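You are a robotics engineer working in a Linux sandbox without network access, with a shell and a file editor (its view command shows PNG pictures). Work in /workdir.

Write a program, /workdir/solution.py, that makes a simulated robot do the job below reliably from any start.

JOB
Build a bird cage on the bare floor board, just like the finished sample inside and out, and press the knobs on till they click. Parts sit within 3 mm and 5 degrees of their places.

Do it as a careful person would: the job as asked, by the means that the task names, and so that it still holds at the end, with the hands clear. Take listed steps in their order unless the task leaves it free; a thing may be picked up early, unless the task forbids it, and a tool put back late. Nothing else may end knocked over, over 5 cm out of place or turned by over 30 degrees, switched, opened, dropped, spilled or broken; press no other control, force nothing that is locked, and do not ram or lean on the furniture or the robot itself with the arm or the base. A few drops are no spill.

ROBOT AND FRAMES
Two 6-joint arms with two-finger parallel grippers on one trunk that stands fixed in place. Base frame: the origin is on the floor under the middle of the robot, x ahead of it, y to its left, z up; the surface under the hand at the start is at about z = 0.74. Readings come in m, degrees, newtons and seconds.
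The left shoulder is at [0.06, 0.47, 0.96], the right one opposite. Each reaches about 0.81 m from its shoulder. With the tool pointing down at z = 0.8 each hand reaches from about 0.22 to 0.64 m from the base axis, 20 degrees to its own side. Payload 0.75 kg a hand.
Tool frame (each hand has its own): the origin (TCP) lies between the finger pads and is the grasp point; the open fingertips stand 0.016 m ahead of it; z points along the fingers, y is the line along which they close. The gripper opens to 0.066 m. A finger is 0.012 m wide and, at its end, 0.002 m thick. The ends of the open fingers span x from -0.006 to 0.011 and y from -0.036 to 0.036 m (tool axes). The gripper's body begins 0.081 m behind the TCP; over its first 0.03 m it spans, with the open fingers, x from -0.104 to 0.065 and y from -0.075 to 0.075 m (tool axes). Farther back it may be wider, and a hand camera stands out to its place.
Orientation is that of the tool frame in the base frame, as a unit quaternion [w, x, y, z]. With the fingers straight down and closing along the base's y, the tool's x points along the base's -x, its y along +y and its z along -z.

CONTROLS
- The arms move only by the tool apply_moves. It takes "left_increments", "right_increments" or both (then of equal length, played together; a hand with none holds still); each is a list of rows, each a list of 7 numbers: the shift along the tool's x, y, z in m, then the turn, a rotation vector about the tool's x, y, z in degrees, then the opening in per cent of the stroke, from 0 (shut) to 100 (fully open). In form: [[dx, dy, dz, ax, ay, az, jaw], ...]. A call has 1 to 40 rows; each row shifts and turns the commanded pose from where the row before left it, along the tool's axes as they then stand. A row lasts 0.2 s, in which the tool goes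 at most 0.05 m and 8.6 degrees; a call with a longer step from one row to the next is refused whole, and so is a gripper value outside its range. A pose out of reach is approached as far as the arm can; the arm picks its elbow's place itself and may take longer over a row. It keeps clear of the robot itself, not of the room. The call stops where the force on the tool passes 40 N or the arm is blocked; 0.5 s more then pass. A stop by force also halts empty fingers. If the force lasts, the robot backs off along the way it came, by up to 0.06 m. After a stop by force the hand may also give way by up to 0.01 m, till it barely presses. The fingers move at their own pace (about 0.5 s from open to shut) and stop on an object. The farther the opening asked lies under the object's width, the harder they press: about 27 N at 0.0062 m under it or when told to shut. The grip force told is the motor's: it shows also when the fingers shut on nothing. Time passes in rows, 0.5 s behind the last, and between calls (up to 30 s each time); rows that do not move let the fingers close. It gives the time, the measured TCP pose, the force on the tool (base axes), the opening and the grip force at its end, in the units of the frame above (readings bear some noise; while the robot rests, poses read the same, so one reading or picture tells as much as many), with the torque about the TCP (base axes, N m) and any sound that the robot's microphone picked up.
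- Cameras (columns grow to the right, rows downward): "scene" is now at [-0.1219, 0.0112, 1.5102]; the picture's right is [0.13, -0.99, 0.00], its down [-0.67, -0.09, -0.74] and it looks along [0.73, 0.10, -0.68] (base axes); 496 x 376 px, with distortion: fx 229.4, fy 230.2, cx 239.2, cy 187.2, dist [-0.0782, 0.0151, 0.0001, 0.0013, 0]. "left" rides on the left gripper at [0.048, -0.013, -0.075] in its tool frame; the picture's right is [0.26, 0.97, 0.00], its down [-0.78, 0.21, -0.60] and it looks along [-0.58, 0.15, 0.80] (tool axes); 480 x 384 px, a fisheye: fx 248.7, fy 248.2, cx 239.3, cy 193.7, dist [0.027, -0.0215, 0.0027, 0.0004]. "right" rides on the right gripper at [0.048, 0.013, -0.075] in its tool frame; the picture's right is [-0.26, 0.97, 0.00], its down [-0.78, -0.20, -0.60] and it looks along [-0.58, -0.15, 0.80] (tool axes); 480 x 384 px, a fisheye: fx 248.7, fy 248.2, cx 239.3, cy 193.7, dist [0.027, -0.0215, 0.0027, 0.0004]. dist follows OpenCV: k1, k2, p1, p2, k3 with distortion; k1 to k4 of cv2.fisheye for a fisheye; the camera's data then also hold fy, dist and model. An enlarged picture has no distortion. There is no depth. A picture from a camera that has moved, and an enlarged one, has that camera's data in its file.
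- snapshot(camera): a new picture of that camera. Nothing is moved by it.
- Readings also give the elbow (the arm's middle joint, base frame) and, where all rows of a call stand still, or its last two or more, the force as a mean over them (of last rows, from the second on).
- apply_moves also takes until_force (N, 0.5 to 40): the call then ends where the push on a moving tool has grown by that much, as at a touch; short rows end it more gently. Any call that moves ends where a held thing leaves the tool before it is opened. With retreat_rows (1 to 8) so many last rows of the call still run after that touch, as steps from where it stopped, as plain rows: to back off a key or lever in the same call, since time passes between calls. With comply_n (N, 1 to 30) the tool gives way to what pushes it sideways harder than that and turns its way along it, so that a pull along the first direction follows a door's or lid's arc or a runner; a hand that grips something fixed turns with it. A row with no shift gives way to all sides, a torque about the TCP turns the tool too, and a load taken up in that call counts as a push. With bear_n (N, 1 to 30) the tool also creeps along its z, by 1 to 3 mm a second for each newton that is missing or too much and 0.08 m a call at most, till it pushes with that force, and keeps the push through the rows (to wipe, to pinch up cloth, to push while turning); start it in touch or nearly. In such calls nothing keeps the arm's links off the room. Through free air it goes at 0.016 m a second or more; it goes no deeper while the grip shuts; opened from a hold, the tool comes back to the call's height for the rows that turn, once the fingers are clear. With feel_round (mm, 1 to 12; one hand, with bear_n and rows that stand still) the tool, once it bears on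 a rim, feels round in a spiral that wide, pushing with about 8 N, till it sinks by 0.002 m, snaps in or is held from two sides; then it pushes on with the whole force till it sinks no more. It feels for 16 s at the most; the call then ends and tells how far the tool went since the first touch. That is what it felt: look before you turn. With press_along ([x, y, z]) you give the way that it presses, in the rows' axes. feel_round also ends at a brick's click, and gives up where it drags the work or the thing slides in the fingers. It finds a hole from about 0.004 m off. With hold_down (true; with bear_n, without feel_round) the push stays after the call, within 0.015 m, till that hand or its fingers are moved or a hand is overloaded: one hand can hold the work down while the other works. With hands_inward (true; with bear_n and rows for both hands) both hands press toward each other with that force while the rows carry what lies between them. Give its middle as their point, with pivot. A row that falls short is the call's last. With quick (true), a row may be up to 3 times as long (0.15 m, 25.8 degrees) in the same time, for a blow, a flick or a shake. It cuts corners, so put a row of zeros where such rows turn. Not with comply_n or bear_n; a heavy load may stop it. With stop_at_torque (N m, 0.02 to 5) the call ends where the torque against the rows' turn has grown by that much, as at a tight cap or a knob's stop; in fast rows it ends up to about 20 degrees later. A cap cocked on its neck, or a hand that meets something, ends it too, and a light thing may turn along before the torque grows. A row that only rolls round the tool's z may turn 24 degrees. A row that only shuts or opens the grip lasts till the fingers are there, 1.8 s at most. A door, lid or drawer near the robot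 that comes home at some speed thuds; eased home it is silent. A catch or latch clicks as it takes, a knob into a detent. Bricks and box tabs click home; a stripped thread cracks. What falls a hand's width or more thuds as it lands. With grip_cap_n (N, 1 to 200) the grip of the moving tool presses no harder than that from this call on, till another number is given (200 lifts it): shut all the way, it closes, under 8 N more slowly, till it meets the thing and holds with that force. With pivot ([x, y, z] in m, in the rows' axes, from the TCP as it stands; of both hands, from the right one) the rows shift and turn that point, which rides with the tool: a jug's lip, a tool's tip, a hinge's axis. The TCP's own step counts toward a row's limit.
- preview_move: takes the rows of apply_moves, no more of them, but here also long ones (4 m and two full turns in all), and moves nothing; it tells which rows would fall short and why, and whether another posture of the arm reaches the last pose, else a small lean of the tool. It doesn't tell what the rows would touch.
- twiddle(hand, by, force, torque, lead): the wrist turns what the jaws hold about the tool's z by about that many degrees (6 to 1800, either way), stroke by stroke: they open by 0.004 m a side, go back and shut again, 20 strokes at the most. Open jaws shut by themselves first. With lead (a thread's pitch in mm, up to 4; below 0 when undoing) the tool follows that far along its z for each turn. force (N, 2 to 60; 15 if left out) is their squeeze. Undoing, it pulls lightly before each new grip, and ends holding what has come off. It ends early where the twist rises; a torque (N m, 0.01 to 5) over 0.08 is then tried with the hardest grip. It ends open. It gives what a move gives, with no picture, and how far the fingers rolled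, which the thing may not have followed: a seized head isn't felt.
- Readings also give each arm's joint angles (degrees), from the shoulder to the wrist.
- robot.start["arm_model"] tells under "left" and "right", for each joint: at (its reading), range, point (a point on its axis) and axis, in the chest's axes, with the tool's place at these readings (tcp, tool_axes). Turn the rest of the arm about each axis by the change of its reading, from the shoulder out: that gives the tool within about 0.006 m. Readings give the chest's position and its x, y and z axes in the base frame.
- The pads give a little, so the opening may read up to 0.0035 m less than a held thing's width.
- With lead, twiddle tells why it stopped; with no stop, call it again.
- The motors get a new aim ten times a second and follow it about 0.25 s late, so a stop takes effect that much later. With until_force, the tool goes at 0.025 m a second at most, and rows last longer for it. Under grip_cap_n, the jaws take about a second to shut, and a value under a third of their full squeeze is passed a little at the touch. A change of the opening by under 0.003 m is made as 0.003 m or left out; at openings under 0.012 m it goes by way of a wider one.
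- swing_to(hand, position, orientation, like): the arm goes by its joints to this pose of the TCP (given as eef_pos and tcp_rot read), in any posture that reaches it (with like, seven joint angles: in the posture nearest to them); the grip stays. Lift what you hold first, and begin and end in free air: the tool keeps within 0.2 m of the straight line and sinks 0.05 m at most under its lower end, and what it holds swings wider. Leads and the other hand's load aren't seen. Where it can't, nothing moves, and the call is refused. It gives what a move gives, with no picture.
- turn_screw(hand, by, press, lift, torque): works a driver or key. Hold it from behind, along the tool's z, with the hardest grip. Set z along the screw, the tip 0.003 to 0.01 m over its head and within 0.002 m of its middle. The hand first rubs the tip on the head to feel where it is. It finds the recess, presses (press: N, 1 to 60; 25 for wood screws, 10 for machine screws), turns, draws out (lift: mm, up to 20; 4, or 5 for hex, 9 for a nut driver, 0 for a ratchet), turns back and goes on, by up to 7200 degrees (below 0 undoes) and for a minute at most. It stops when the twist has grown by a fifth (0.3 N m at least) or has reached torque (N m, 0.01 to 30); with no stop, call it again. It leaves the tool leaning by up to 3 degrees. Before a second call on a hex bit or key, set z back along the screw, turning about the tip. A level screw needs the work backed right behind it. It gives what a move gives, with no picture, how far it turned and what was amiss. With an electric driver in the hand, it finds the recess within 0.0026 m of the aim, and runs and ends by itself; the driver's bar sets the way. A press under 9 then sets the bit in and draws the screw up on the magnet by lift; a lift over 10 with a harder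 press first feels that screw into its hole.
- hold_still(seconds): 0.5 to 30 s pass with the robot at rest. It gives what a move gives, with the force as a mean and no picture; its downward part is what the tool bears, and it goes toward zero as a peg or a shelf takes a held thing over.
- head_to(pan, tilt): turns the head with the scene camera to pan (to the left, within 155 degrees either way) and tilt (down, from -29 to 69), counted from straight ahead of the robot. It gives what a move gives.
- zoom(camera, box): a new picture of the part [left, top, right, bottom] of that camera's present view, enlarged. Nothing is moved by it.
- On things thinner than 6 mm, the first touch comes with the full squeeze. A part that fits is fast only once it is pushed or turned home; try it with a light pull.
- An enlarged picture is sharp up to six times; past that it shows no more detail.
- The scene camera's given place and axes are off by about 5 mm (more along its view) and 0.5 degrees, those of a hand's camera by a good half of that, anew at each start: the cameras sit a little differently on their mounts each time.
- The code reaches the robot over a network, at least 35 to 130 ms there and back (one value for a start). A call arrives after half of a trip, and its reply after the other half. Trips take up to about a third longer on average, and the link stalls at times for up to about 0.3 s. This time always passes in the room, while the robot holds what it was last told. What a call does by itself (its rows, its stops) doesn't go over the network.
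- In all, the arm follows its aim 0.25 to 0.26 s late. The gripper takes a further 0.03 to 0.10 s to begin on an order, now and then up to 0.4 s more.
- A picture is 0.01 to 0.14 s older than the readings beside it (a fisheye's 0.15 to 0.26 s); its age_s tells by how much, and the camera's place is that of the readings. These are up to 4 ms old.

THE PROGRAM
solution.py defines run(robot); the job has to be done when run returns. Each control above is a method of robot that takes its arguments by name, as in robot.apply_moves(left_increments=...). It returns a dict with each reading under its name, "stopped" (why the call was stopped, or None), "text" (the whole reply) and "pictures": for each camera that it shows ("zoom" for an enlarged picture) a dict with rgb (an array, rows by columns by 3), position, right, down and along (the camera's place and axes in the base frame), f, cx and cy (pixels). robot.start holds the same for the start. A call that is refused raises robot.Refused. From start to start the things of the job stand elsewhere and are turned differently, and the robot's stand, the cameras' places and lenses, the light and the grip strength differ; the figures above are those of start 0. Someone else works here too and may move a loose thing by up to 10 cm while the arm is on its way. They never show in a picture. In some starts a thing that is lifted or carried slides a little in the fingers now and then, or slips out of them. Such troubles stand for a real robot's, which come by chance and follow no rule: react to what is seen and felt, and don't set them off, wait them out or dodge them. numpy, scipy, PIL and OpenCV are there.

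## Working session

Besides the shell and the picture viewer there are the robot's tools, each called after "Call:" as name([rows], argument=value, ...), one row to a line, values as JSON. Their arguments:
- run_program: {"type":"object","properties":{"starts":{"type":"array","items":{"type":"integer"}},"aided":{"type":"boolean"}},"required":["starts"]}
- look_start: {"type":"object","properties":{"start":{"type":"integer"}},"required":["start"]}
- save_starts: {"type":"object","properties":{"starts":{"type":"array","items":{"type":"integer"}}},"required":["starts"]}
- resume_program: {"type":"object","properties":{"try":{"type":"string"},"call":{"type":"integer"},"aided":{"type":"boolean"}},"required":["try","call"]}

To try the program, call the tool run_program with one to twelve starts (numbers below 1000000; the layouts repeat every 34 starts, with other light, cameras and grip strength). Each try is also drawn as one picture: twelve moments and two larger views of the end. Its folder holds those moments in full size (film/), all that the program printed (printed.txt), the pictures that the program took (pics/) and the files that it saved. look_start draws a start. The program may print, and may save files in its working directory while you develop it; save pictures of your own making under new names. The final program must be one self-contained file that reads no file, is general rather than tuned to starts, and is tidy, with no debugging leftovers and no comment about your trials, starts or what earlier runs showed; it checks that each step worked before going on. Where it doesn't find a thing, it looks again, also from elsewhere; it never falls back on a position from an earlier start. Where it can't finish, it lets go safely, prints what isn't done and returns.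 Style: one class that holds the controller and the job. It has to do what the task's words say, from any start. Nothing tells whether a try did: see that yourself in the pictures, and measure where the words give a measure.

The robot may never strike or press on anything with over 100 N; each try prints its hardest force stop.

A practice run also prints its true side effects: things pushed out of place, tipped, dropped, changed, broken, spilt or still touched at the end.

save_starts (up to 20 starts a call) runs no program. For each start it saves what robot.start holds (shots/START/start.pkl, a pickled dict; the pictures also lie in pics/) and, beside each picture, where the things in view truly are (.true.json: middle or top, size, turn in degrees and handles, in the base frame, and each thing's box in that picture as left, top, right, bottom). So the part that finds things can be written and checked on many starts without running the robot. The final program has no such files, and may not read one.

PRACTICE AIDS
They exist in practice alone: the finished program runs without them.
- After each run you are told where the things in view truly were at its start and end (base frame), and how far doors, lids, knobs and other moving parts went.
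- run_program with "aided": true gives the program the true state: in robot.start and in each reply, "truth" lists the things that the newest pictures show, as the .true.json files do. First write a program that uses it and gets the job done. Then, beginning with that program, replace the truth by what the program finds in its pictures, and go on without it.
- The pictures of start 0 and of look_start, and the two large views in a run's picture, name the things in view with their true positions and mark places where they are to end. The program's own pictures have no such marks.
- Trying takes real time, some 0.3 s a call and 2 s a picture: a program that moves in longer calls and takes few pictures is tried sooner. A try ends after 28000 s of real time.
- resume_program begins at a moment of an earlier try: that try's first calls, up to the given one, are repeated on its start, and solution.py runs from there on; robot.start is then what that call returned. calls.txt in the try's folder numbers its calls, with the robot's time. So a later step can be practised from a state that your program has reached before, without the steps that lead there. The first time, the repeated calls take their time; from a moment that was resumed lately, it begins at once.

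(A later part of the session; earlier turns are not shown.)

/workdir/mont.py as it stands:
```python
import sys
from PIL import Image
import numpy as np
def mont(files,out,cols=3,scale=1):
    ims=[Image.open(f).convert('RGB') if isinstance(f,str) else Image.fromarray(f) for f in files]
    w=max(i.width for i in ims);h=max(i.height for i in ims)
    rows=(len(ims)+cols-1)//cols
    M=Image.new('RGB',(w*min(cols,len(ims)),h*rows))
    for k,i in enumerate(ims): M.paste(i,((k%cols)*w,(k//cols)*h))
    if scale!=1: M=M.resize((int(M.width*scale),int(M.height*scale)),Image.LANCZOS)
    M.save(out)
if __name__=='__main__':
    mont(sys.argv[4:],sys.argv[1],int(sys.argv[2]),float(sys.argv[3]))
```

```bash
cd /workdir; grep -n "DROP\|^==" runs/043_start77/printed.txt | head -20 | cut -c1-170; ls runs/043_start77 | head -50; ls runs/043_start77/pics | head -120 | tr '\n' ' '; cat src/z_dev.py; cat dev.py
```

```text
1:DROPS ['cup', 'perch^']
42:== @43 t=80 pull board left cost 2.2 tilt 30 width 30 to [500.56  81.55] 28
50:== @59 t=126 aside knob 1 left cost 2.9 tilt 0 to [383.02 264.67 750.5 ]
58:== @75 t=148 pull board left cost 1.2 tilt 20 width 55 to [440.  25.] 15
66:== @89 t=166 fit cup right cost 3.4 tilt 30 to [488.3   36.51 746.  ]
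69:== DROP cup at [387.83 -93.76 927.91]
82:== @111 [40] fallen cup not found
96:== @121 [44] fallen cup not found
119:== @148 [49] fallen cup not found
130:== @158 [54] fallen cup not found
139:== @170 [57] fallen cup not found
150:== @184 [61] fallen cup not found
156:== @191 [63] fallen cup not found
162:== @198 [65] fallen cup not found
168:== @205 [67] fallen cup not found
180:== @221 [71] fallen cup not found
189:== @232 [74] fallen cup not found
206:== @246 [76] fallen cup not found
219:== @260 [82] fallen cup not found
228:== @272 [85] fallen cup not found
calls.txt
ck004.pkl
ck028.pkl
ck040.pkl
ck056.pkl
ck072.pkl
ck086.pkl
ck102.pkl
ck1047.pkl
ck136.pkl
ck234.pkl
ck331.pkl
ck349.pkl
ck456.pkl
ck574.pkl
ck685.pkl
ck811.pkl
ck931.pkl
drives.pkl
end.pkl
fail099.pkl
fail1045.pkl
fail1154.pkl
fail134.pkl
fail232.pkl
fail329.pkl
fail454.pkl
fail572.pkl
fail683.pkl
fail809.pkl
fail929.pkl
film
film.png
pics
printed.txt
solution.py
v001.jpg
v002.jpg
v003.jpg
v004.jpg
v005.jpg
v006.jpg
v007.jpg
v008.jpg
v009.jpg
v010.jpg
v011.jpg
v012.jpg
v013.jpg
v014.jpg
000_left.json 000_left.png 000_right.json 000_right.png 000_scene.json 000_scene.png 005_scene.json 005_scene.png 006_zoom.json 006_zoom.png 007_zoom.json 007_zoom.png 008_zoom.json 008_zoom.png 009_scene.json 009_scene.png 010_zoom.json 010_zoom.png 011_zoom.json 011_zoom.png 012_zoom.json 012_zoom.png 013_zoom.json 013_zoom.png 014_zoom.json 014_zoom.png 016_zoom.json 016_zoom.png 017_zoom.json 017_zoom.png 018_zoom.json 018_zoom.png 019_zoom.json 019_zoom.png 020_zoom.json 020_zoom.png 023_left.json 023_left.png 026_left.json 026_left.png 029_left.json 029_left.png 033_left.json 033_left.png 036_zoom.json 036_zoom.png 037_zoom.json 037_zoom.png 038_zoom.json 038_zoom.png 041_right.json 041_right.png 043_right.json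 043_right.png 046_right.json 046_right.png 048_right.json 048_right.png 051_zoom.json 051_zoom.png 052_zoom.json 052_zoom.png 053_zoom.json 053_zoom.png 057_zoom.json 057_zoom.png 058_left.json 058_left.png 069_zoom.json 069_zoom.png 070_left.json 070_left.png 071_zoom.json 071_zoom.png 072_zoom.json 072_zoom.png 073_zoom.json 073_zoom.png 077_zoom.json 077_zoom.png 078_zoom.json 078_zoom.png 087_zoom.json 087_zoom.png 088_zoom.json 088_zoom.png 089_zoom.json 089_zoom.png 090_zoom.json 090_zoom.png 091_zoom.json 091_zoom.png 095_zoom.json 095_zoom.png 1001_zoom.json 1001_zoom.png 1002_right.json 1002_right.png 1003_zoom.json 1003_zoom.png 1004_zoom.json 1004_zoom.png 1006_zoom.json 1006_zoom.png 1007_zoom.json 1007_zoom.png 1008_zoom.json 1008_zoom.png 1009_zoom.json 1009_zoom.png 1011_right.json 1011_right.png 1013_zoom.json 1013_zoom.png 1014_right.json 1014_right.png 1015_zoom.json 1015_zoom.png 1016_zoom.json 1016_zoom.png 
import pickle, time, io, base64, zlib, sys
np.set_printoptions(precision=2, suppress=True, linewidth=200)
_fit = fit
LOG = []
VERBOSE = [True]
def centre(thing): return apply(world(thing), middle_of(thing))
def short(n): return n.replace(' of the ', '/').replace(' rack', 'R').replace('sample', 'S')
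def overlay(view, things, targets, scale=1.5):
    im = cv2.resize(view.lens['rgb'], None, fx=scale, fy=scale, interpolation=cv2.INTER_CUBIC)
    m = edge_marks(view, things, targets, most=1500)
    if m:
        find_edges(m, 4); ok = ((m.score > .1) & (np.abs(m.place) < 1.3)).any(1)
        for p, o in zip(m.uv, ok):
            c = (p + .5) * scale - .5
            cv2.circle(im, (int(c[0] * 16), int(c[1] * 16)), 12, (0, 255, 255) if o else (255, 0, 255), -1, cv2.LINE_AA, 4)
    return im
def upgrade(d):
    for a in d.arms: a.failures = getattr(a, 'failures', 0)
    for p in d.parts:
        if not hasattr(p, 'rack'):
            p.rack = next((r for r in d.racks if r.name in p.name), None)
            p.racked = p.rack and flat(*np.multiply(RACKED[p.rack.kind][int(p.name.split(' of ')[0][-1]) - 1][1], MM), 0)
class Dev(CageBuilder):
    n = 0; calls = 0
    def call(self, control, **a):
        r = super().call(control, **a); self.calls += 1; self.last = {k: v for k, v in r.items() if k != 'pictures'}; self.now = r.get('time_s', 0) or getattr(self, 'now', 0)
        for l in r['text'].splitlines():
            if control not in ('zoom', 'snapshot') and not l.startswith(('left_', 'right_', 'time_s', 'chest', 'head pan', 'left joints', 'right joints', 'stops so far', 'stopped in')): print('  TEXT', self.calls, l[:200])
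        if r.get('stopped'): print('  STOP', self.calls, control, r['stopped'])
        return r
    def note(self, tag, views, targets, text):
        self.n += 1
        print(f'  [{self.n}@{self.calls}] {tag}', '+'.join(v.camera.name for v in views), text)
        if not views: return
        ims = [overlay(v, self.scenery(), targets) for v in views]; H = max(i.shape[0] for i in ims)
        cv2.imwrite(f'v{self.n:03d}.jpg', np.hstack([np.pad(i, ((0, H - i.shape[0]), (0, 0), (0, 0))) for i in ims])[..., ::-1], [1, 88])
    def match(self, views, targets, *a, **k):
        before = world(targets[0]).copy(); t = time.process_time()
        r = super().match(views, targets, *a, **k)
        d = difference(world(targets[0]), before)
        self.note('match', views, targets, ('ok ' if r.good else 'BAD ') + ' '.join(f'{short(x.name)}:{r.match[x.name]:.2f}/{r.count[x.name]}' for x in targets[:3]) + f' all {r.overall:.2f} strain {r.strain:.1f} moved {d[:3]/MM} {d[3:]/DEG} {time.process_time()-t:.1f}s')
        return r
    def best_of(self, group, poses, views, *a, **k):
        t = time.process_time(); r = super().best_of(group, poses, views, *a, **k)
        self.note('best_of', views, group, f'{short(group[0].name)} n={len(poses)} worth {r:.2f} at {centre(group[0])/MM} {heading(world(group[0])[:,0]):.0f} {time.process_time()-t:.1f}s')
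        return r
    def drive(self, arm, path, force=(0, 0, 0), touching=False):
        if arm.held and not touching: self.drop_on_way(arm, path)
        j0, aim0 = arm.joints.copy(), arm.aim.copy()
        r = super().drive(arm, path, force, touching)
        LOG.append(dict(arm=arm.name, j0=j0, aim0=aim0, path=path, force=np.array(force), touching=touching, j1=arm.joints.copy(), aim1=arm.aim.copy(), held=arm.held and arm.held.kind, stopped=r, call=self.calls, lag=(arm.drift.copy(), arm.friction.copy()), f=self.last[arm.name + '_force']))
        return r
    def report(self):
        for a in self.arms: print(a.name, 'offsets', self.offsets(a), 'mount', difference(a.camera.local, a.bracket)[:3] / MM, a.friction)
    def dump(self, name):
        r, self.robot = self.robot, None
        for c in [self.head] + [a.camera for a in self.arms]: c.lens = dict(c.lens, rgb=np.zeros_like(c.lens['rgb']))
        pickle.dump(self.__dict__, open(name, 'wb')); self.robot = r
    fails = 0
    def look_round(self):
        if self.head is None: super().look_round()
    def attempt(self, step, *a):
        def traced(*a):
            try: step(*a)
            except ValueError: import traceback; traceback.print_exc(file=sys.stdout); raise
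        return super().attempt(traced, *a)
    dropped = ()
    def drop_on_way(self, arm, path):
        kind = arm.held.kind.split()[-1]
        if kind in DROPS and kind not in self.dropped and len(path) > 12 and self.site is not None:
            self.dropped += (kind,)
            chance = np.random.default_rng(int(abs(arm.joints[0]) * 1000))
            self.drive(arm, path[:int(len(path) * chance.uniform(.15, .95))], touching=True)
            self.drop(arm)
    def drop(self, arm):
        part = arm.held; print('== DROP', part.name, 'at', centre(part) / MM)
        arm.held = None; self.send(arm, [[0.] * 6 + [min(100, (arm.width + .008) / STROKE * 100)]] * 6); self.send(arm, [[0.] * 6 + [arm.jaw]] * 3); self.lose(part)
        raise RuntimeError('dropped for practice')
    def take(self, plan):
        fresh = plan.arm.held is None and self.other(plan.arm).held is None
        super().take(plan); kind = plan.part.kind.split()[-1] + '^'
        if fresh and kind in DROPS and kind not in self.dropped: self.dropped += (kind,); self.drop(plan.arm)
    def guesses(self, part, views):
        t = time.process_time(); r = super().guesses(part, views)
        print(f'  [g@{self.calls}]', short(part.name), '+'.join(v.camera.name for v in views), ' '.join(f'{w:.2f}@{np.rint(apply(T, middle_of(part)) / MM).astype(int)}' for T, w in r[:3]), f'{time.process_time()-t:.1f}s')
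        return r
    def find_fallen(self, part, views):
        super().find_fallen(part, views)
        print(f'== @{self.calls} [{self.n}] fallen', short(part.name), *((centre(part) / MM, 'up', world(part)[2, :3]) if part in self.things else ('not found',)))
    def review(self):
        self.dump(f'ck{self.calls:03d}.pkl'); self.steps -= 1
        if self.steps < 0: raise KeyboardInterrupt
        super().review()
    def recover(self, *a, **k):
        self.fails += 1; self.dump(f'fail{self.calls:03d}.pkl')
        if self.fails > MAXFAIL: raise KeyboardInterrupt
        super().recover(*a, **k)
    def say(self, what, plan):
        g = world(plan.part) @ plan.grip
        print(f'== @{self.calls} t={self.now:.0f} {what} {short(plan.part.name)} {plan.arm.name} cost {plan.cost:.1f} tilt {np.arccos(np.clip(-g[2,2],-1,1))/DEG:.0f}', f'width {plan.how.width/MM:.0f} to {plan.path[-1][:2,3]/MM} {heading(plan.path[-1][:,0]):.0f}' if what == 'pull' else f'to {plan.goal[:3,3]/MM}')
    def fit_part(self, plan): self.say('fit', plan); super().fit_part(plan)
    def hand_over(self, plan):
        plan.goal = plan.onward.start; self.say('pass', plan); super().hand_over(plan)
    def lay_aside(self, plan): self.say('aside', plan); super().lay_aside(plan)
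    def straighten(self, plan): print(f'== @{self.calls} straighten {short(plan.part.name)} {plan.arm.name} {plan.cost:.1f}'); super().straighten(plan)
    def press(self, place): print(f'== @{self.calls} press {place.part.name}'); super().press(place)
    def pull(self, plan): self.say('pull', plan); super().pull(plan)
    def set_jaws(self, arm, width, *a, **k):
        r = super().set_jaws(arm, width, *a, **k)
        if width == 0 or abs(arm.width - width) > .003: print(f'   jaws @{self.calls} {width/MM:.0f} -> {arm.width/MM:.1f}')
        return r
MAXFAIL = 24
import pickle,sys,time,glob,json
exec(''.join(open(f).read() for f in sorted(glob.glob('/workdir/src/[a-h]_*.py'))+['/workdir/src/z_dev.py']))
from lay import layout
from mont import mont
_src=open('/workdir/dev_old.py').read()
exec(_src[_src.index('def cam_T'):_src.index('def draw(')]);exec(_src[_src.index('def pics('):])
class Refused(Exception): pass
def offline(s,cls=None):
    return (cls or CageBuilder)(SimpleNamespace(start=pickle.load(open(f'/workdir/shots/{s}/start.pkl','rb')),Refused=Refused))
def load(path,cls=None):
    d=(cls or CageBuilder).__new__(cls or CageBuilder);d.__dict__.update(pickle.load(open(path,'rb')))
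    for t in d.scenery(): t.shape=SHAPES.get(t.kind)
    [d.__dict__.setdefault(k, v) for k, v in dict(stale=False, fallen=[], pulls=0, setbacks=0).items()]
    upgrade(d);return d
def draw_boxes(im,view,things,scale,col=(255,255,0)):
    for T,h in zip(*boxes_of(things)):
        C=np.array(list(itertools.product(*zip(-h,h))))
        for i in range(8):
            for j in(1,2,4):
                if not i&j:
                    X=apply(T,np.linspace(C[i],C[i|j],8));k=in_picture(view,X,-200)
                    if k.all(): cv2.polylines(im,[(((pixels(view,X)+.5)*scale-.5)*16).astype(np.int32)],False,col,1,cv2.LINE_AA,4)
    return im
def saved(run,k):
    "k-th picture from the end of a run, as lens"
    f=sorted(glob.glob(f'/workdir/runs/{run}/pics/*.png'))[k] if isinstance(k,int) else glob.glob(f'/workdir/runs/{run}/pics/{k}*.png')[0]
    l=json.load(open(f[:-3]+'json'));l['rgb']=cv2.imread(f)[...,::-1].copy();return l
def topview(d,extra=(),size=420,text=''):
    im=np.full((size*7//13,size,3),255,np.uint8);k=size/1.3
    P=lambda X:np.c_[(0.65-X[:,1])*k,(0.9-X[:,0])*k].astype(np.int32)
    for t,T,c in [(t,world(t),(0,0,200) if t.kind=='knob' else (0,0,0)) for t in d.things]+[(t,T,(0,160,0)) for t,T in extra]:
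        for M,h in zip(t.shape.middles,t.shape.halves): cv2.polylines(im,[cv2.convexHull(P(apply(T@M,CUBE*h)))],True,c,1)
        if t.kind=='board': cv2.circle(im,tuple(map(int,P(apply(T,[(0.052,0,0)]))[0])),6,c,1)
    cv2.polylines(im,[P(np.array([(d.edge(y),y,0) for y in(-.65,.65)]))],False,(200,0,0),1)
    cv2.putText(im,text,(3,12),0,.45,(0,0,0))
    return im
DROPS=[]
def pic_of(run,n):
    "lens of the picture taken by call n"
    calls=[l.split() for l in open(f'/workdir/runs/{run}/calls.txt')]
    k=sum(1 for c in calls if int(c[0])<=n and c[3] in('zoom','snapshot'))
    f=sorted(glob.glob(f'/workdir/runs/{run}/pics/*.png'),key=lambda f:int(f.split('/')[-1].split('_')[0]))[2+k];l=json.load(open(f[:-3]+'json'));l['rgb']=cv2.imread(f)[...,::-1].copy()
    for key in('position','right','down','along'): l[key]=np.array(l[key])
    return l
def view_at(d,run,n):
    l=pic_of(run,n);cam=min([d.head]+[a.camera for a in d.arms],key=lambda c:length(world(c)[:3,3]-l['position']))
    return d.view_of(cam,l)
```

```bash
cd /workdir; cat src/c_vision.py
```

```text
# ---------------------------------------------------------------- fitting shapes to pictures

# Each stuff's hue as (log red/green, log blue/green): over-exposed, pale and deep, and the leeway round these.
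HUES = {GREEN: ([(-0.10, -0.12), (-0.17, -0.19), (-0.25, -0.27)], 0.045),
        BROWN: ([(0.17, -0.27), (0.27, -0.17), (0.66, -0.68)], 0.07),
        PALE: ([(-0.02, -0.25), (0.17, -0.40), (0.22, -0.65)], 0.07),
        RED: ([(0.35, -0.11), (0.72, -0.14), (1.08, -0.28)], 0.10),
        TEAL: ([(-0.25, -0.06), (-0.45, -0.09), (-0.70, -0.10)], 0.07),
        DARK: ([(-0.04, -0.10), (-0.04, -0.10), (-0.04, 0.04)], 0.09)}
TABLE_HUE = np.array([-0.20, -0.22])


def hue_distances():
    """A table of how many leeways each hue lies from each stuff, for plain and for over-exposed pixels."""
    grid = np.stack(np.meshgrid(*[np.arange(-128, 128) / 80] * 2, indexing="ij"), -1)
    table = np.zeros((2, 256, 256, 8), np.float32)
    for stuff, (corners, leeway) in HUES.items():
        washed, plain = [np.linalg.norm(grid[:, :, None] - np.linspace(a, b, 16), axis=-1).min(-1) / leeway
                         for a, b in zip(corners, corners[1:])]
        table[0, ..., stuff], table[1, ..., stuff] = plain, np.minimum(plain, washed)
    return table


HUE_DISTANCES = hue_distances()


def lens_pose(lens):
    axes = Rotation.from_matrix(np.array([lens["right"], lens["down"], lens["along"]], float).T)
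    return pose(lens["position"], axes.as_matrix())


def project(lens, points):
    """Pixels of points that are given in the camera's frame."""
    x, y, z = np.atleast_2d(points).T
    k = lens.get("dist")
    if lens.get("model") == "fisheye":
        r = np.hypot(x, y) + 1e-12
        t = np.arctan2(r, z)
        gain = t * (1 + k[0] * t ** 2 + k[1] * t ** 4 + k[2] * t ** 6 + k[3] * t ** 8) / r
        x, y = x * gain, y * gain
    else:
        x, y = x / np.maximum(z, 1e-3), y / np.maximum(z, 1e-3)
        if lens.get("model") == "radial":
            r = x * x + y * y
            gain = 1 + k[0] * r + k[1] * r * r
            x, y = (x * gain + 2 * k[2] * x * y + k[3] * (r + 2 * x * x),
                    y * gain + k[2] * (r + 2 * y * y) + 2 * k[3] * x * y)
    return np.stack([lens["f"] * x + lens["cx"], lens.get("fy", lens["f"]) * y + lens["cy"]], 1)


def sight_lines(view, uv):
    """The rays through pixels, in the base frame."""
    lens = view.lens
    matrix = np.array([[lens["f"], 0, lens["cx"]], [0, lens.get("fy", lens["f"]), lens["cy"]], [0, 0, 1]])
    undo = cv2.fisheye.undistortPoints if lens.get("model") == "fisheye" else cv2.undistortPoints
    plain = undo(np.asarray(uv, float).reshape(-1, 1, 2), matrix, np.array(lens.get("dist", np.zeros(4)), float))
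    return unit(np.c_[plain.reshape(-1, 2), np.ones(len(plain))]) @ world(view.camera)[:3, :3].T


def pixels(view, points):
    return project(view.lens, apply(inv(world(view.camera)), np.atleast_2d(points)))


def hues(colours):
    logs = np.log(colours + 4.0)
    return logs[..., [0, 2]] - logs[..., 1:2]


def likeness(colours, tint):
    """How well each colour goes with each stuff, from 0 to 1, along a new last axis."""
    level = colours.max(-1)
    index = np.clip(np.rint((hues(colours) - tint) * 80) + 128, 0, 255).astype(int)
    far = HUE_DISTANCES[(level > 235).astype(int), index[..., 0], index[..., 1]] / (0.9 + 12 / (level[..., None] + 8))
    like = 1 / (1 + np.square(far * far / 4))
    like[..., DARK] *= level < 150
    return like


def colour_cast(view):
    """How the table's hue in a picture differs from the usual one; None if too little of it shows."""
    colours = cv2.blur(view.rgb, (5, 5))[2::6, 2::6]
    rows, columns = np.indices(colours.shape[:2]) * 6 + 2
    rays, eye = sight_lines(view, np.c_[columns.ravel(), rows.ravel()]), world(view.camera)[:3, 3]
    spots = eye + rays * ((TABLE_Z - eye[2]) / np.minimum(rays[:, 2:], -0.01))
    colours = colours.reshape(-1, 3)
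    hue = hues(colours)
    table = (np.abs(spots[:, 0] - 0.55) < 0.25) & (np.abs(spots[:, 1]) < 0.5) & (np.abs(colours[:, 1] - 140) < 90)
    table &= (hue[:, 0] < -0.04) & (hue[:, 1] < -0.08) & (hue.sum(1) < -0.24) & (hue.sum(1) > -0.65)
    return np.median(hue[table], 0) - TABLE_HUE if table.sum() > 100 else None


def table_edge(view):
    """The table's front edge, as the line that gives x from y."""
    xs, ys = np.arange(0.17, 0.6, 0.003), np.arange(-0.36, 0.4, 0.008)
    spots = np.array([(x, y, TABLE_Z - 0.025) for y in ys for x in xs])
    uv = pixels(view, spots).reshape(len(ys), len(xs), 2).astype(np.float32)
    green = likeness(cv2.remap(view.rgb, uv, None, cv2.INTER_LINEAR), view.camera.tint)[..., GREEN] > 0.4
    fronts = xs[ndimage.binary_opening(green, np.ones((3, 5))).argmax(1)]
    half = len(ys) // 2
    slope = np.median((fronts[-half:] - fronts[:half]) / (ys[-half:] - ys[:half]))
    return np.poly1d([slope, np.median(fronts - slope * ys)])


def cast(things, eye, rays):
    """What rays from the eye meet first: depth, stuff, tone, normal and the thing's number."""
    depth = np.where(rays[:, 2] < -0.05, (TABLE_Z - eye[2]) / np.minimum(rays[:, 2], -0.05), 9.0) + 0.02
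    stuff, tone = np.full(len(rays), ANY), np.ones(len(rays))
    normal, owner = np.tile(UP, (len(rays), 1)), np.full(len(rays), -1)
    for number, thing in enumerate(things):
        T = world(thing)
        start, ways = (eye - T[:3, 3]) @ T[:3, :3], rays @ T[:3, :3]
        for part in thing.shape.pieces:
            towards = part.middle - start
            outside = towards @ towards - part.half @ part.half
            near = ways @ towards > (np.sqrt(outside) if outside > 0 else -9)
            near = np.flatnonzero(near & (owner == number) if part.cut else near)
            if not len(near):
                continue
            slope = ways[near] @ part.planes[:, :3].T + 1e-15
            reach = -(part.planes[:, :3] @ start + part.planes[:, 3]) / slope
            ins, outs = np.where(slope < 0, reach, -np.inf), np.where(slope > 0, reach, np.inf)
            enter, leave = ins.max(1), outs.min(1)
            if part.cut:
                hit = (enter < depth[near] + 1e-6) & (depth[near] < leave)
                found, faces = leave[hit], -part.planes[outs[hit].argmin(1), :3]
            else:
                hit = (enter < leave) & (enter > 0) & (enter < depth[near])
                found, faces = enter[hit], part.planes[ins[hit].argmax(1), :3]
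            hit = near[hit]
            depth[hit], normal[hit], owner[hit] = found, faces @ T[:3, :3].T, number
            stuff[hit], tone[hit] = part.stuff, part.tone
    return SimpleNamespace(depth=depth, stuff=stuff, tone=tone * (1 + 0.25 * normal[:, 2]), normal=normal, owner=owner)


def outline(view, thing, gap):
    """Points along a thing's edges that face the camera, some pixels apart, with the edges' directions."""
    T = world(thing)
    eye = apply(inv(T), world(view.camera)[:3, 3])
    ends = []
    for part in thing.shape.pieces:
        a, b, first, second = part.edges.transpose(1, 0, 2)
        facing = [np.sum(n * (eye - a), 1) > 0 for n in (first, second)]
        sharp = (np.sum(first * second, 1) < 0.8) & (part.stuff != DARK)
        shows = sharp if part.cut else (facing[0] != facing[1]) | (sharp & facing[0])
        ends.append(part.edges[shows & (part.stuff != ROUGH), :2])
    a, b = np.concatenate(ends).transpose(1, 0, 2)
    ray = (a + b) / 2 - eye
    span = np.minimum(length(np.cross(b - a, ray)) / np.sum(ray * ray, 1) * view.lens["f"], 1500)
    total = np.cumsum(span)
    along = np.arange(gap / 2, span.sum(), gap)
    edge = np.searchsorted(total, along)
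    part = (total[edge] - along) / span[edge]
    return apply(T, a[edge] + (b - a)[edge] * part[:, None]), unit(b - a)[edge] @ T[:3, :3].T


def in_picture(view, points, margin=4):
    eye = world(view.camera)
    uv = pixels(view, points)
    inside = np.all((uv > margin) & (uv < np.array(view.rgb.shape[1::-1]) - 1 - margin), 1)
    return inside & (unit(points - eye[:3, 3]) @ eye[:3, 2] > 0.5)


def edge_marks(view, things, targets, most=600):
    """The targets' edge points that ought to show in the picture, with the stuff on either side of each."""
    eye = world(view.camera)[:3, 3]
    found = []
    for number, thing in enumerate(targets):
        points, ways = outline(view, thing, 3.0)
        keep = np.flatnonzero(in_picture(view, points)) if len(points) else np.zeros(0, int)
        keep = keep[::1 + len(keep) // most]
        found.append((points[keep], ways[keep], np.full(len(keep), number)))
    points, ways, target = map(np.concatenate, zip(*found))
    if not len(points):
        return None
    depth, across, uv = length(points - eye), unit(np.cross(points - eye, ways)), pixels(view, points)
    tangent = unit(pixels(view, points + 1e-5 * ways) - uv)
    normal = tangent[:, ::-1] * (1, -1)
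    gain = np.sum((pixels(view, points + 1e-5 * across) - uv) * normal, 1) / 1e-5
    step = across / np.where(np.abs(gain) < 1, 1, gain)[:, None]
    beside = np.concatenate([points - 1.5 * step, points + 1.5 * step, points - 1e-5 * across, points + 1e-5 * across])
    hits = cast(things, eye, unit(beside - eye))
    left, right, inner, outer = [SimpleNamespace(**{key: value[k * len(points):(k + 1) * len(points)]
                                                    for key, value in vars(hits).items()}) for k in range(4)]
    seen = (np.abs(inner.depth - depth) < 0.0015) | (np.abs(outer.depth - depth) < 0.0015)
    seen &= np.minimum(inner.depth, outer.depth) > depth - 0.0015
    same, contrast = left.stuff == right.stuff, np.log(right.tone / left.tone)
    seen &= ~same | (np.sum(left.normal * right.normal, 1) < 0.8) | (np.abs(contrast) > 0.2) \
        | (np.abs(left.depth - right.depth) > 0.02)
    seen &= np.minimum(left.stuff, right.stuff) < DARK
    for side in (left, right):
        seen &= (side.stuff != ROUGH) | (side.depth > depth + 0.01)
    if not seen.any():
        return None
    sides = np.stack([left.stuff, right.stuff])[:, seen] % ROUGH
    sides[(sides == TEAL) & (sides[::-1] == BROWN)] = ANY  # the glossy cup mirrors the board
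    return SimpleNamespace(view=view, points=points[seen], push=(across * gain[:, None])[seen], uv=uv[seen],
                           tangent=tangent[seen], normal=normal[seen], target=target[seen], contrast=contrast[seen],
                           sides=sides)


def find_edges(marks, reach):
    """Score each pixel within reach across each mark as the edge that the mark stands for."""
    view, rows = marks.view, np.arange(len(marks.uv))
    offsets = np.arange(-reach - 3, reach + 4)
    line = marks.uv[:, None] + offsets[:, None] * marks.normal[:, None]
    profile = sum(cv2.remap(view.rgb, (line + k * marks.tangent[:, None]).astype(np.float32), None, cv2.INTER_LINEAR,
                            borderMode=cv2.BORDER_REPLICATE) for k in (-1.3, 0, 1.3)) / 3
    change = (profile[:, 2:] - profile[:, :-2]) / (profile[:, 2:] + profile[:, :-2] + 50).mean(2, keepdims=True)
    light = change.mean(2)
    strength = np.sqrt(light ** 2 + 3 * change.var(2))
    before, peak, after = strength[:, 1:-3], strength[:, 2:-2], strength[:, 3:-1]
    score = np.clip((peak - 0.012) / (peak + 0.03), 0, 1) * (peak >= before) * (peak > after)
    like, same = likeness(profile, view.camera.tint), (marks.sides[0] == marks.sides[1])[:, None]
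    for own, rival, window in ((*marks.sides, slice(1, -5)), (*marks.sides[::-1], slice(5, -1))):
        unlike = 1 - np.where(rival == DARK, 0.5, 0.8)[:, None] * like[rows, :, rival] * ~same
        score *= np.where((own == ANY)[:, None], unlike, like[rows, :, own])[:, window]
    wrong_way = (light[:, 2:-2] * marks.contrast[:, None] < 0) & (np.abs(marks.contrast[:, None]) > 0.25)
    marks.score = score * np.where(same, np.where(wrong_way, 0.15, 0.6), 1.0)
    marks.place = offsets[3:-3] + 0.5 * (after - before) / np.maximum(2 * peak - after - before, 1e-6) * (score > 0)


def sensitivity(belief, marks, targets):
    """Pixels that each mark moves across its edge for each of the belief's entries."""
    rates = np.hstack([marks.push, np.cross(marks.points, marks.push)])
    out, camera = np.zeros((len(rates), len(belief.cov))), leverage(belief, marks.view.camera)
    for number, thing in enumerate(targets):
        out[marks.target == number] = rates[marks.target == number] @ (leverage(belief, thing) - camera)
    return out


def best_guess(J, score, chance):
    """The step, within the deviations, that lays most marks on edges: a narrowing random search."""
    reach = score.shape[1] // 2
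    pick = chance.permutation(len(J))[:350]
    J, score = J[pick], score[pick]
    values, axes = np.linalg.eigh(J.T @ J / len(J))
    axes, size = axes[:, values > 0.25][:, -9:], np.sqrt(values[values > 0.25][-9:])
    if not len(size):
        return np.zeros(J.shape[1])
    moves, rows = (J @ axes).astype(np.float32), np.arange(len(J)) * (2 * reach + 3)
    tries, blur = 1.3 * chance.standard_normal((2500, len(size))), max(size.max() / 4, 1.0)
    tries[0] = 0
    while True:
        width = int(2 * blur)
        kernel = -0.5 * (np.arange(-width, width + 1)[None] / blur) ** 2
        field = np.exp(ndimage.grey_dilation(np.log(score + 1e-4), structure=kernel, mode="constant", cval=-9))
        field = np.pad(field, ((0, 0), (1, 1))).ravel()
        at = np.clip(np.rint(tries.astype(np.float32) @ moves.T).astype(int) + reach + 1, 0, 2 * reach + 2)
        best = tries[np.argsort(0.002 * np.sum(tries ** 2, 1) - field[rows + at].mean(1))[:25]]
        if blur <= 0.8:
            return axes @ best[0]
        jitter = chance.standard_normal((1000, len(size))) * np.minimum(blur / size, 0.7)
        tries = np.vstack([best, np.tile(best, (40, 1)) + jitter * chance.uniform(0.2, 1, (1000, 1))])
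        blur = max(blur * 0.65, 0.8)


def shares(marks, targets):
    """Weights that keep one target in one picture from counting for more than some dozens of marks."""
    group = np.concatenate([k * len(targets) + m.target for k, m in enumerate(marks)])
    return np.minimum(1, 40 / np.bincount(group)[group])


def fit(belief, views, things, targets):
    """Update the belief so that the targets' edges lie on those in the pictures; tell how well each one matches."""
    values, axes = np.linalg.eigh(belief.cov)
    root = (axes * np.sqrt(np.abs(values)))[:, values > 1e-13]
    starts = remember(belief)[0]
    past, information = np.zeros(root.shape[1]), np.eye(root.shape[1])
    for stage, blurs in (("search", (1.5, 1.0)), ("wide", (2.5, 1.8, 1.2, 1.0)), ("close", (1.0, 0.8, 0.7, 0.7))):
        marks = [m for m in (edge_marks(view, things, targets) for view in views) if m]
        if not marks:
            break
        J = np.vstack([sensitivity(belief, m, targets) for m in marks]) @ root
        reach = {"wide": 7, "close": 4}.get(stage) or int(np.clip(3 * np.percentile(length(J), 85), 5, 90))
        for m in marks:
            find_edges(m, reach)
        score, place = np.vstack([m.score for m in marks]), np.vstack([m.place for m in marks])
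        step = best_guess(J, score, np.random.default_rng(0)) if stage == "search" else np.zeros(len(past))
        share, rows = shares(marks, targets), np.arange(len(J))
        for blur in blurs:
            nearness = score * np.exp(-0.5 * ((place - (J @ step)[:, None]) / blur) ** 2)
            chosen = nearness.argmax(1)
            weight = nearness[rows, chosen] * share / blur ** 2
            information = J.T @ (J * weight[:, None]) + np.eye(len(past))
            step = np.linalg.solve(information, J.T @ (weight * place[rows, chosen]) - past)
        past = past + step
        for (thing, start), twist in zip(starts, (root @ past).reshape(-1, 6)):
            thing.local = start @ pose(twist[:3], rot(twist[3:]))
    belief.cov = root @ np.linalg.solve(information, root.T)
    hits, target = np.zeros(0), np.zeros(0, int)
    if marks:
        hits = np.any((score > 0.1) & (np.abs(place - (J @ step)[:, None]) < 1.2), 1)
        target = np.concatenate([m.target for m in marks])
    return SimpleNamespace(match={t.name: hits[target == k].sum() / (np.sum(target == k) + 3) for k, t in enumerate(targets)},
                           count={t.name: np.sum(target == k) for k, t in enumerate(targets)},
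                           overall=hits.sum() / (len(hits) + 10), strain=float(length(past)))


def tally(result, things):
    """How many of the things' marks a fit has laid on edges, and how many marks there are."""
    counts = np.array([result.count[thing.name] for thing in things])
    return counts @ [result.match[thing.name] for thing in things], counts.sum()


def fair_match(thing):
    """The share of a thing's edges that has to be found; the glossy cup and a knob in the fingers show few."""
    return {"cup": 0.24, "knob": 0.28}.get(thing.kind, 0.4)


def unexplained(view, things):
    """The picture's likeness to each stuff, but for what the known things and the robot cover."""
    rows, columns = np.indices(view.rgb[::3, ::3].shape[:2]) * 3 + 1
    rays = sight_lines(view, np.c_[columns.ravel(), rows.ravel()])
    stuff = cast(things, world(view.camera)[:3, 3], rays).stuff.reshape(rows.shape)
    like = likeness(cv2.blur(view.rgb, (2, 2)), view.camera.tint)
    for kind in (BROWN, PALE, RED, TEAL):
        known = np.kron(ndimage.binary_dilation(stuff == kind), np.ones((3, 3), bool))
        like[..., kind] *= 1 - 0.8 * known[:like.shape[0], :like.shape[1]]
    return like


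def likely_poses(views, likes, group, starts, freedom, edge, chance, count=4):
    """Poses, the likeliest first and each with its worth, in which a group of things falls on its own colours.

    The group rides on its first thing. Each start pose is moved level onto such a colour in the first view, behind the
    table's edge; the best are then varied along and about those of the base's axes that are free.
    """
    parts = [(part, inv(world(group[0])) @ world(thing)) for thing in group for part in thing.shape.pieces
             if not part.cut and part.stuff != ROUGH]
    areas, stuffs = np.array([(part.area, part.stuff) for part, _ in parts]).T
    weights = areas / np.sqrt((stuffs[:, None] == stuffs) @ areas)
    drawn = [parts[k] for k in chance.choice(len(parts), 160, p=weights / weights.sum())]
    points = np.array([apply(T, chance.dirichlet(np.full(len(part.points), 2 / len(part.points))) @ part.points)
                       for part, T in drawn])
    stuff, middle, size = np.array([part.stuff for part, _ in drawn]), points.mean(0), np.ptp(points, axis=0).max()
    points, tries, eye = points - middle, starts @ pose(middle), world(views[0].camera)[:3, 3]
    anchors, inside = chance.integers(len(points), size=len(tries)), np.zeros(len(tries), bool)
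    for kind in np.unique(stuff):
        (rows, columns), own = np.nonzero(likes[0][..., kind] > 0.5), np.flatnonzero(stuff[anchors] == kind)
        if len(rows):
            rays = sight_lines(views[0], np.c_[columns, rows][chance.integers(len(rows), size=len(own))])
            arms = np.einsum("nij,nj->ni", tries[own, :3, :3], points[anchors[own]])
            reach = (tries[own, 2, 3] + arms[:, 2] - eye[2]) / np.minimum(rays[:, 2], -0.01)
            tries[own, :3, 3] = eye + rays * reach[:, None] - arms
            x, y = tries[own, :2, 3].T
            inside[own] = (x > edge(y) - 0.01) & (x < TABLE_REACH[0]) & (np.abs(y) < TABLE_REACH[1])
    tries, best = tries[inside][:5000], []
    for blur in (0.05, 0.035, 0.02, 0.012, 0.006):
        if not len(tries):
            return []
        spots = (points @ tries[:, :3, :3].transpose(0, 2, 1) + tries[:, None, :3, 3]).reshape(-1, 3)
        worth = -0.15 * np.abs(tries[:, 2, :3]).min(1)  # things come to rest with one of their axes level
        for view, like in zip(views, likes):
            scale = view.lens["f"] / np.median(length(tries[:, :3, 3] - world(view.camera)[:3, 3]))
            field = np.pad(cv2.GaussianBlur(like, (0, 0), max(blur * size * scale, 0.5)), ((1, 1), (1, 1), (0, 0)))
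            u, v = np.clip(np.rint(pixels(view, spots) + 1), 0, np.array(field.shape[1::-1]) - 1).astype(int).T
            worth += field[v, u, np.tile(stuff, len(tries))].reshape(len(tries), -1).mean(1) / len(views)
        best = []
        while len(best) < 3 * count and worth.max() > 0.15:
            best.append((tries[worth.argmax()], worth.max()))
            near = length(tries[:, :3, 3] - best[-1][0][:3, 3]) < 0.15 * size + 0.01
            worth[near & (np.sum(tries[:, :3, :3] * best[-1][0][:3, :3], (1, 2)) > (2.7 if size > 0.05 else -2))] = 0
        tries = np.repeat(np.reshape([T for T, _ in best], (-1, 4, 4)), 150, 0)
        jitter = chance.standard_normal((len(tries), 6)) * np.repeat([size, 2], 3) * blur * freedom
        jitter[::150] = 0
        tries[:, :3, 3] += jitter[:, :3]
        tries[:, :3, :3] = Rotation.from_rotvec(jitter[:, 3:]).as_matrix() @ tries[:, :3, :3] if best else 0
    return [(T @ pose(-middle), worth) for T, worth in best[:count]]
```

```bash
cd /workdir; sed -n 66,120p runs/043_start77/printed.txt | cut -c1-200; python3 mont.py m.png 1 0.8 runs/043_start77/v040.jpg runs/043_start77/v044.jpg
```

```text
== @89 t=166 fit cup right cost 3.4 tilt 30 to [488.3   36.51 746.  ]
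  [39@93] match right ok cup:0.71/293 all 0.70 strain 1.6 moved [-0.8   0.81  0.  ] [-0.    0.    0.45] 0.0s
   jaws @95 0 -> 36.7
== DROP cup at [387.83 -93.76 927.91]
  TEXT 98 heard: thud
dropped for practice
   audit board 0.92 685
   audit post rack 0.83 1932
   audit wall rack 0.79 1756
   audit roof 0.89 870
  [g@106] cup scene 0.90@[ 393 -103  759] 0.89@[378 -99 781] 0.87@[384 -98 769] 0.2s
  [g@106] cup scene 0.90@[ 390 -101  768] 0.90@[ 375 -101  785] 0.89@[ 398 -103  755] 0.2s
  [g@106] cup scene  0.1s
  [g@109] cup right+scene 0.92@[ 391 -101  759] 0.88@[ 390 -107  778] 0.85@[400 -98 751] 0.4s
  [g@109] cup scene+right 0.88@[ 393 -100  756] 0.85@[ 391 -106  774] 0.76@[384 -95 763] 0.4s
  [40@111] best_of scene+right cup n=40 worth 0.00 at [387.36 -93.83 927.8 ] 105 3.1s
== @111 [40] fallen cup not found
  [41@111] best_of scene cup n=2 worth 0.00 at [387.36 -93.83 927.8 ] 105 0.1s
  [42@111] best_of scene cup n=2 worth 0.00 at [387.36 -93.83 927.8 ] 105 0.1s
  [43@111] best_of scene cup n=0 worth 0.00 at [387.36 -93.83 927.8 ] 105 0.0s
   audit board 0.92 685
   audit post rack 0.83 1933
   audit wall rack 0.79 1756
   audit roof 0.89 870
  [g@116] cup scene 0.89@[ 393 -104  756] 0.88@[375 -97 779] 0.82@[ 407 -108  759] 0.2s
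  [g@116] cup scene 0.90@[ 393 -102  756] 0.89@[ 380 -102  777] 0.86@[373 -95 788] 0.2s
  [g@116] cup scene  0.1s
  [g@119] cup right+scene 0.92@[ 396 -100  755] 0.91@[ 384 -100  774] 0.89@[ 407 -104  749] 0.4s
  [g@119] cup scene+right 0.93@[ 396 -102  753] 0.92@[383 -99 770] 0.89@[ 410 -106  747] 0.4s
  [44@121] best_of scene+right cup n=40 worth 0.00 at [387.36 -93.83 927.8 ] 105 3.0s
== @121 [44] fallen cup not found
  [45@121] best_of scene cup n=4 worth 0.00 at [387.36 -93.83 927.8 ] 105 0.1s
  [46@121] best_of scene cup n=0 worth 0.00 at [387.36 -93.83 927.8 ] 105 0.0s
  [47@121] best_of scene cup n=0 worth 0.00 at [387.36 -93.83 927.8 ] 105 0.0s
  [g@123] cup right 0.70@[ 996 -697  775] 0.70@[ 992 -717  764] 0.70@[ 983 -713  779] 0.3s
  [g@126] cup right+scene 0.95@[ 391 -100  759] 0.95@[ 401 -104  752] 0.94@[383 -98 772] 0.5s
  [g@126] cup scene+right 0.95@[ 392 -102  757] 0.93@[383 -99 775] 0.92@[ 404 -106  749] 0.4s
  [48@128] best_of scene+right cup n=40 worth 0.00 at [387.36 -93.83 927.8 ] 105 3.2s
the right arm doesn't get to its goal
   audit board 0.93 685
   audit post rack 0.82 1932
   audit wall rack 0.79 1756
   audit roof 0.9 870
   audit board 0.92 685
   audit post rack 0.82 1932
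   audit wall rack 0.78 1755
   audit roof 0.89 870
  [g@143] cup scene 0.90@[ 393 -101  759] 0.90@[380 -98 779] 0.88@[ 403 -106  755] 0.3s
  [g@143] cup scene 0.90@[ 391 -102  755] 0.89@[382 -99 775] 0.88@[377 -98 787] 0.2s
  [g@143] cup scene  0.1s
  [g@146] cup right+scene 0.92@[ 395 -101  754] 0.90@[ 394 -102  765] 0.85@[ 385 -104  774] 0.5s
  [g@146] cup scene+right 0.92@[ 396 -104  753] 0.88@[ 392 -103  764] 0.84@[ 385 -106  777] 0.5s
  [49@148] best_of scene+right cup n=40 worth 0.00 at [387.36 -93.83 927.8 ] 105 3.5s
== @148 [49] fallen cup not found
  [50@148] best_of scene cup n=6 worth 0.00 at [387.36 -93.83 927.8 ] 105 0.2s
```

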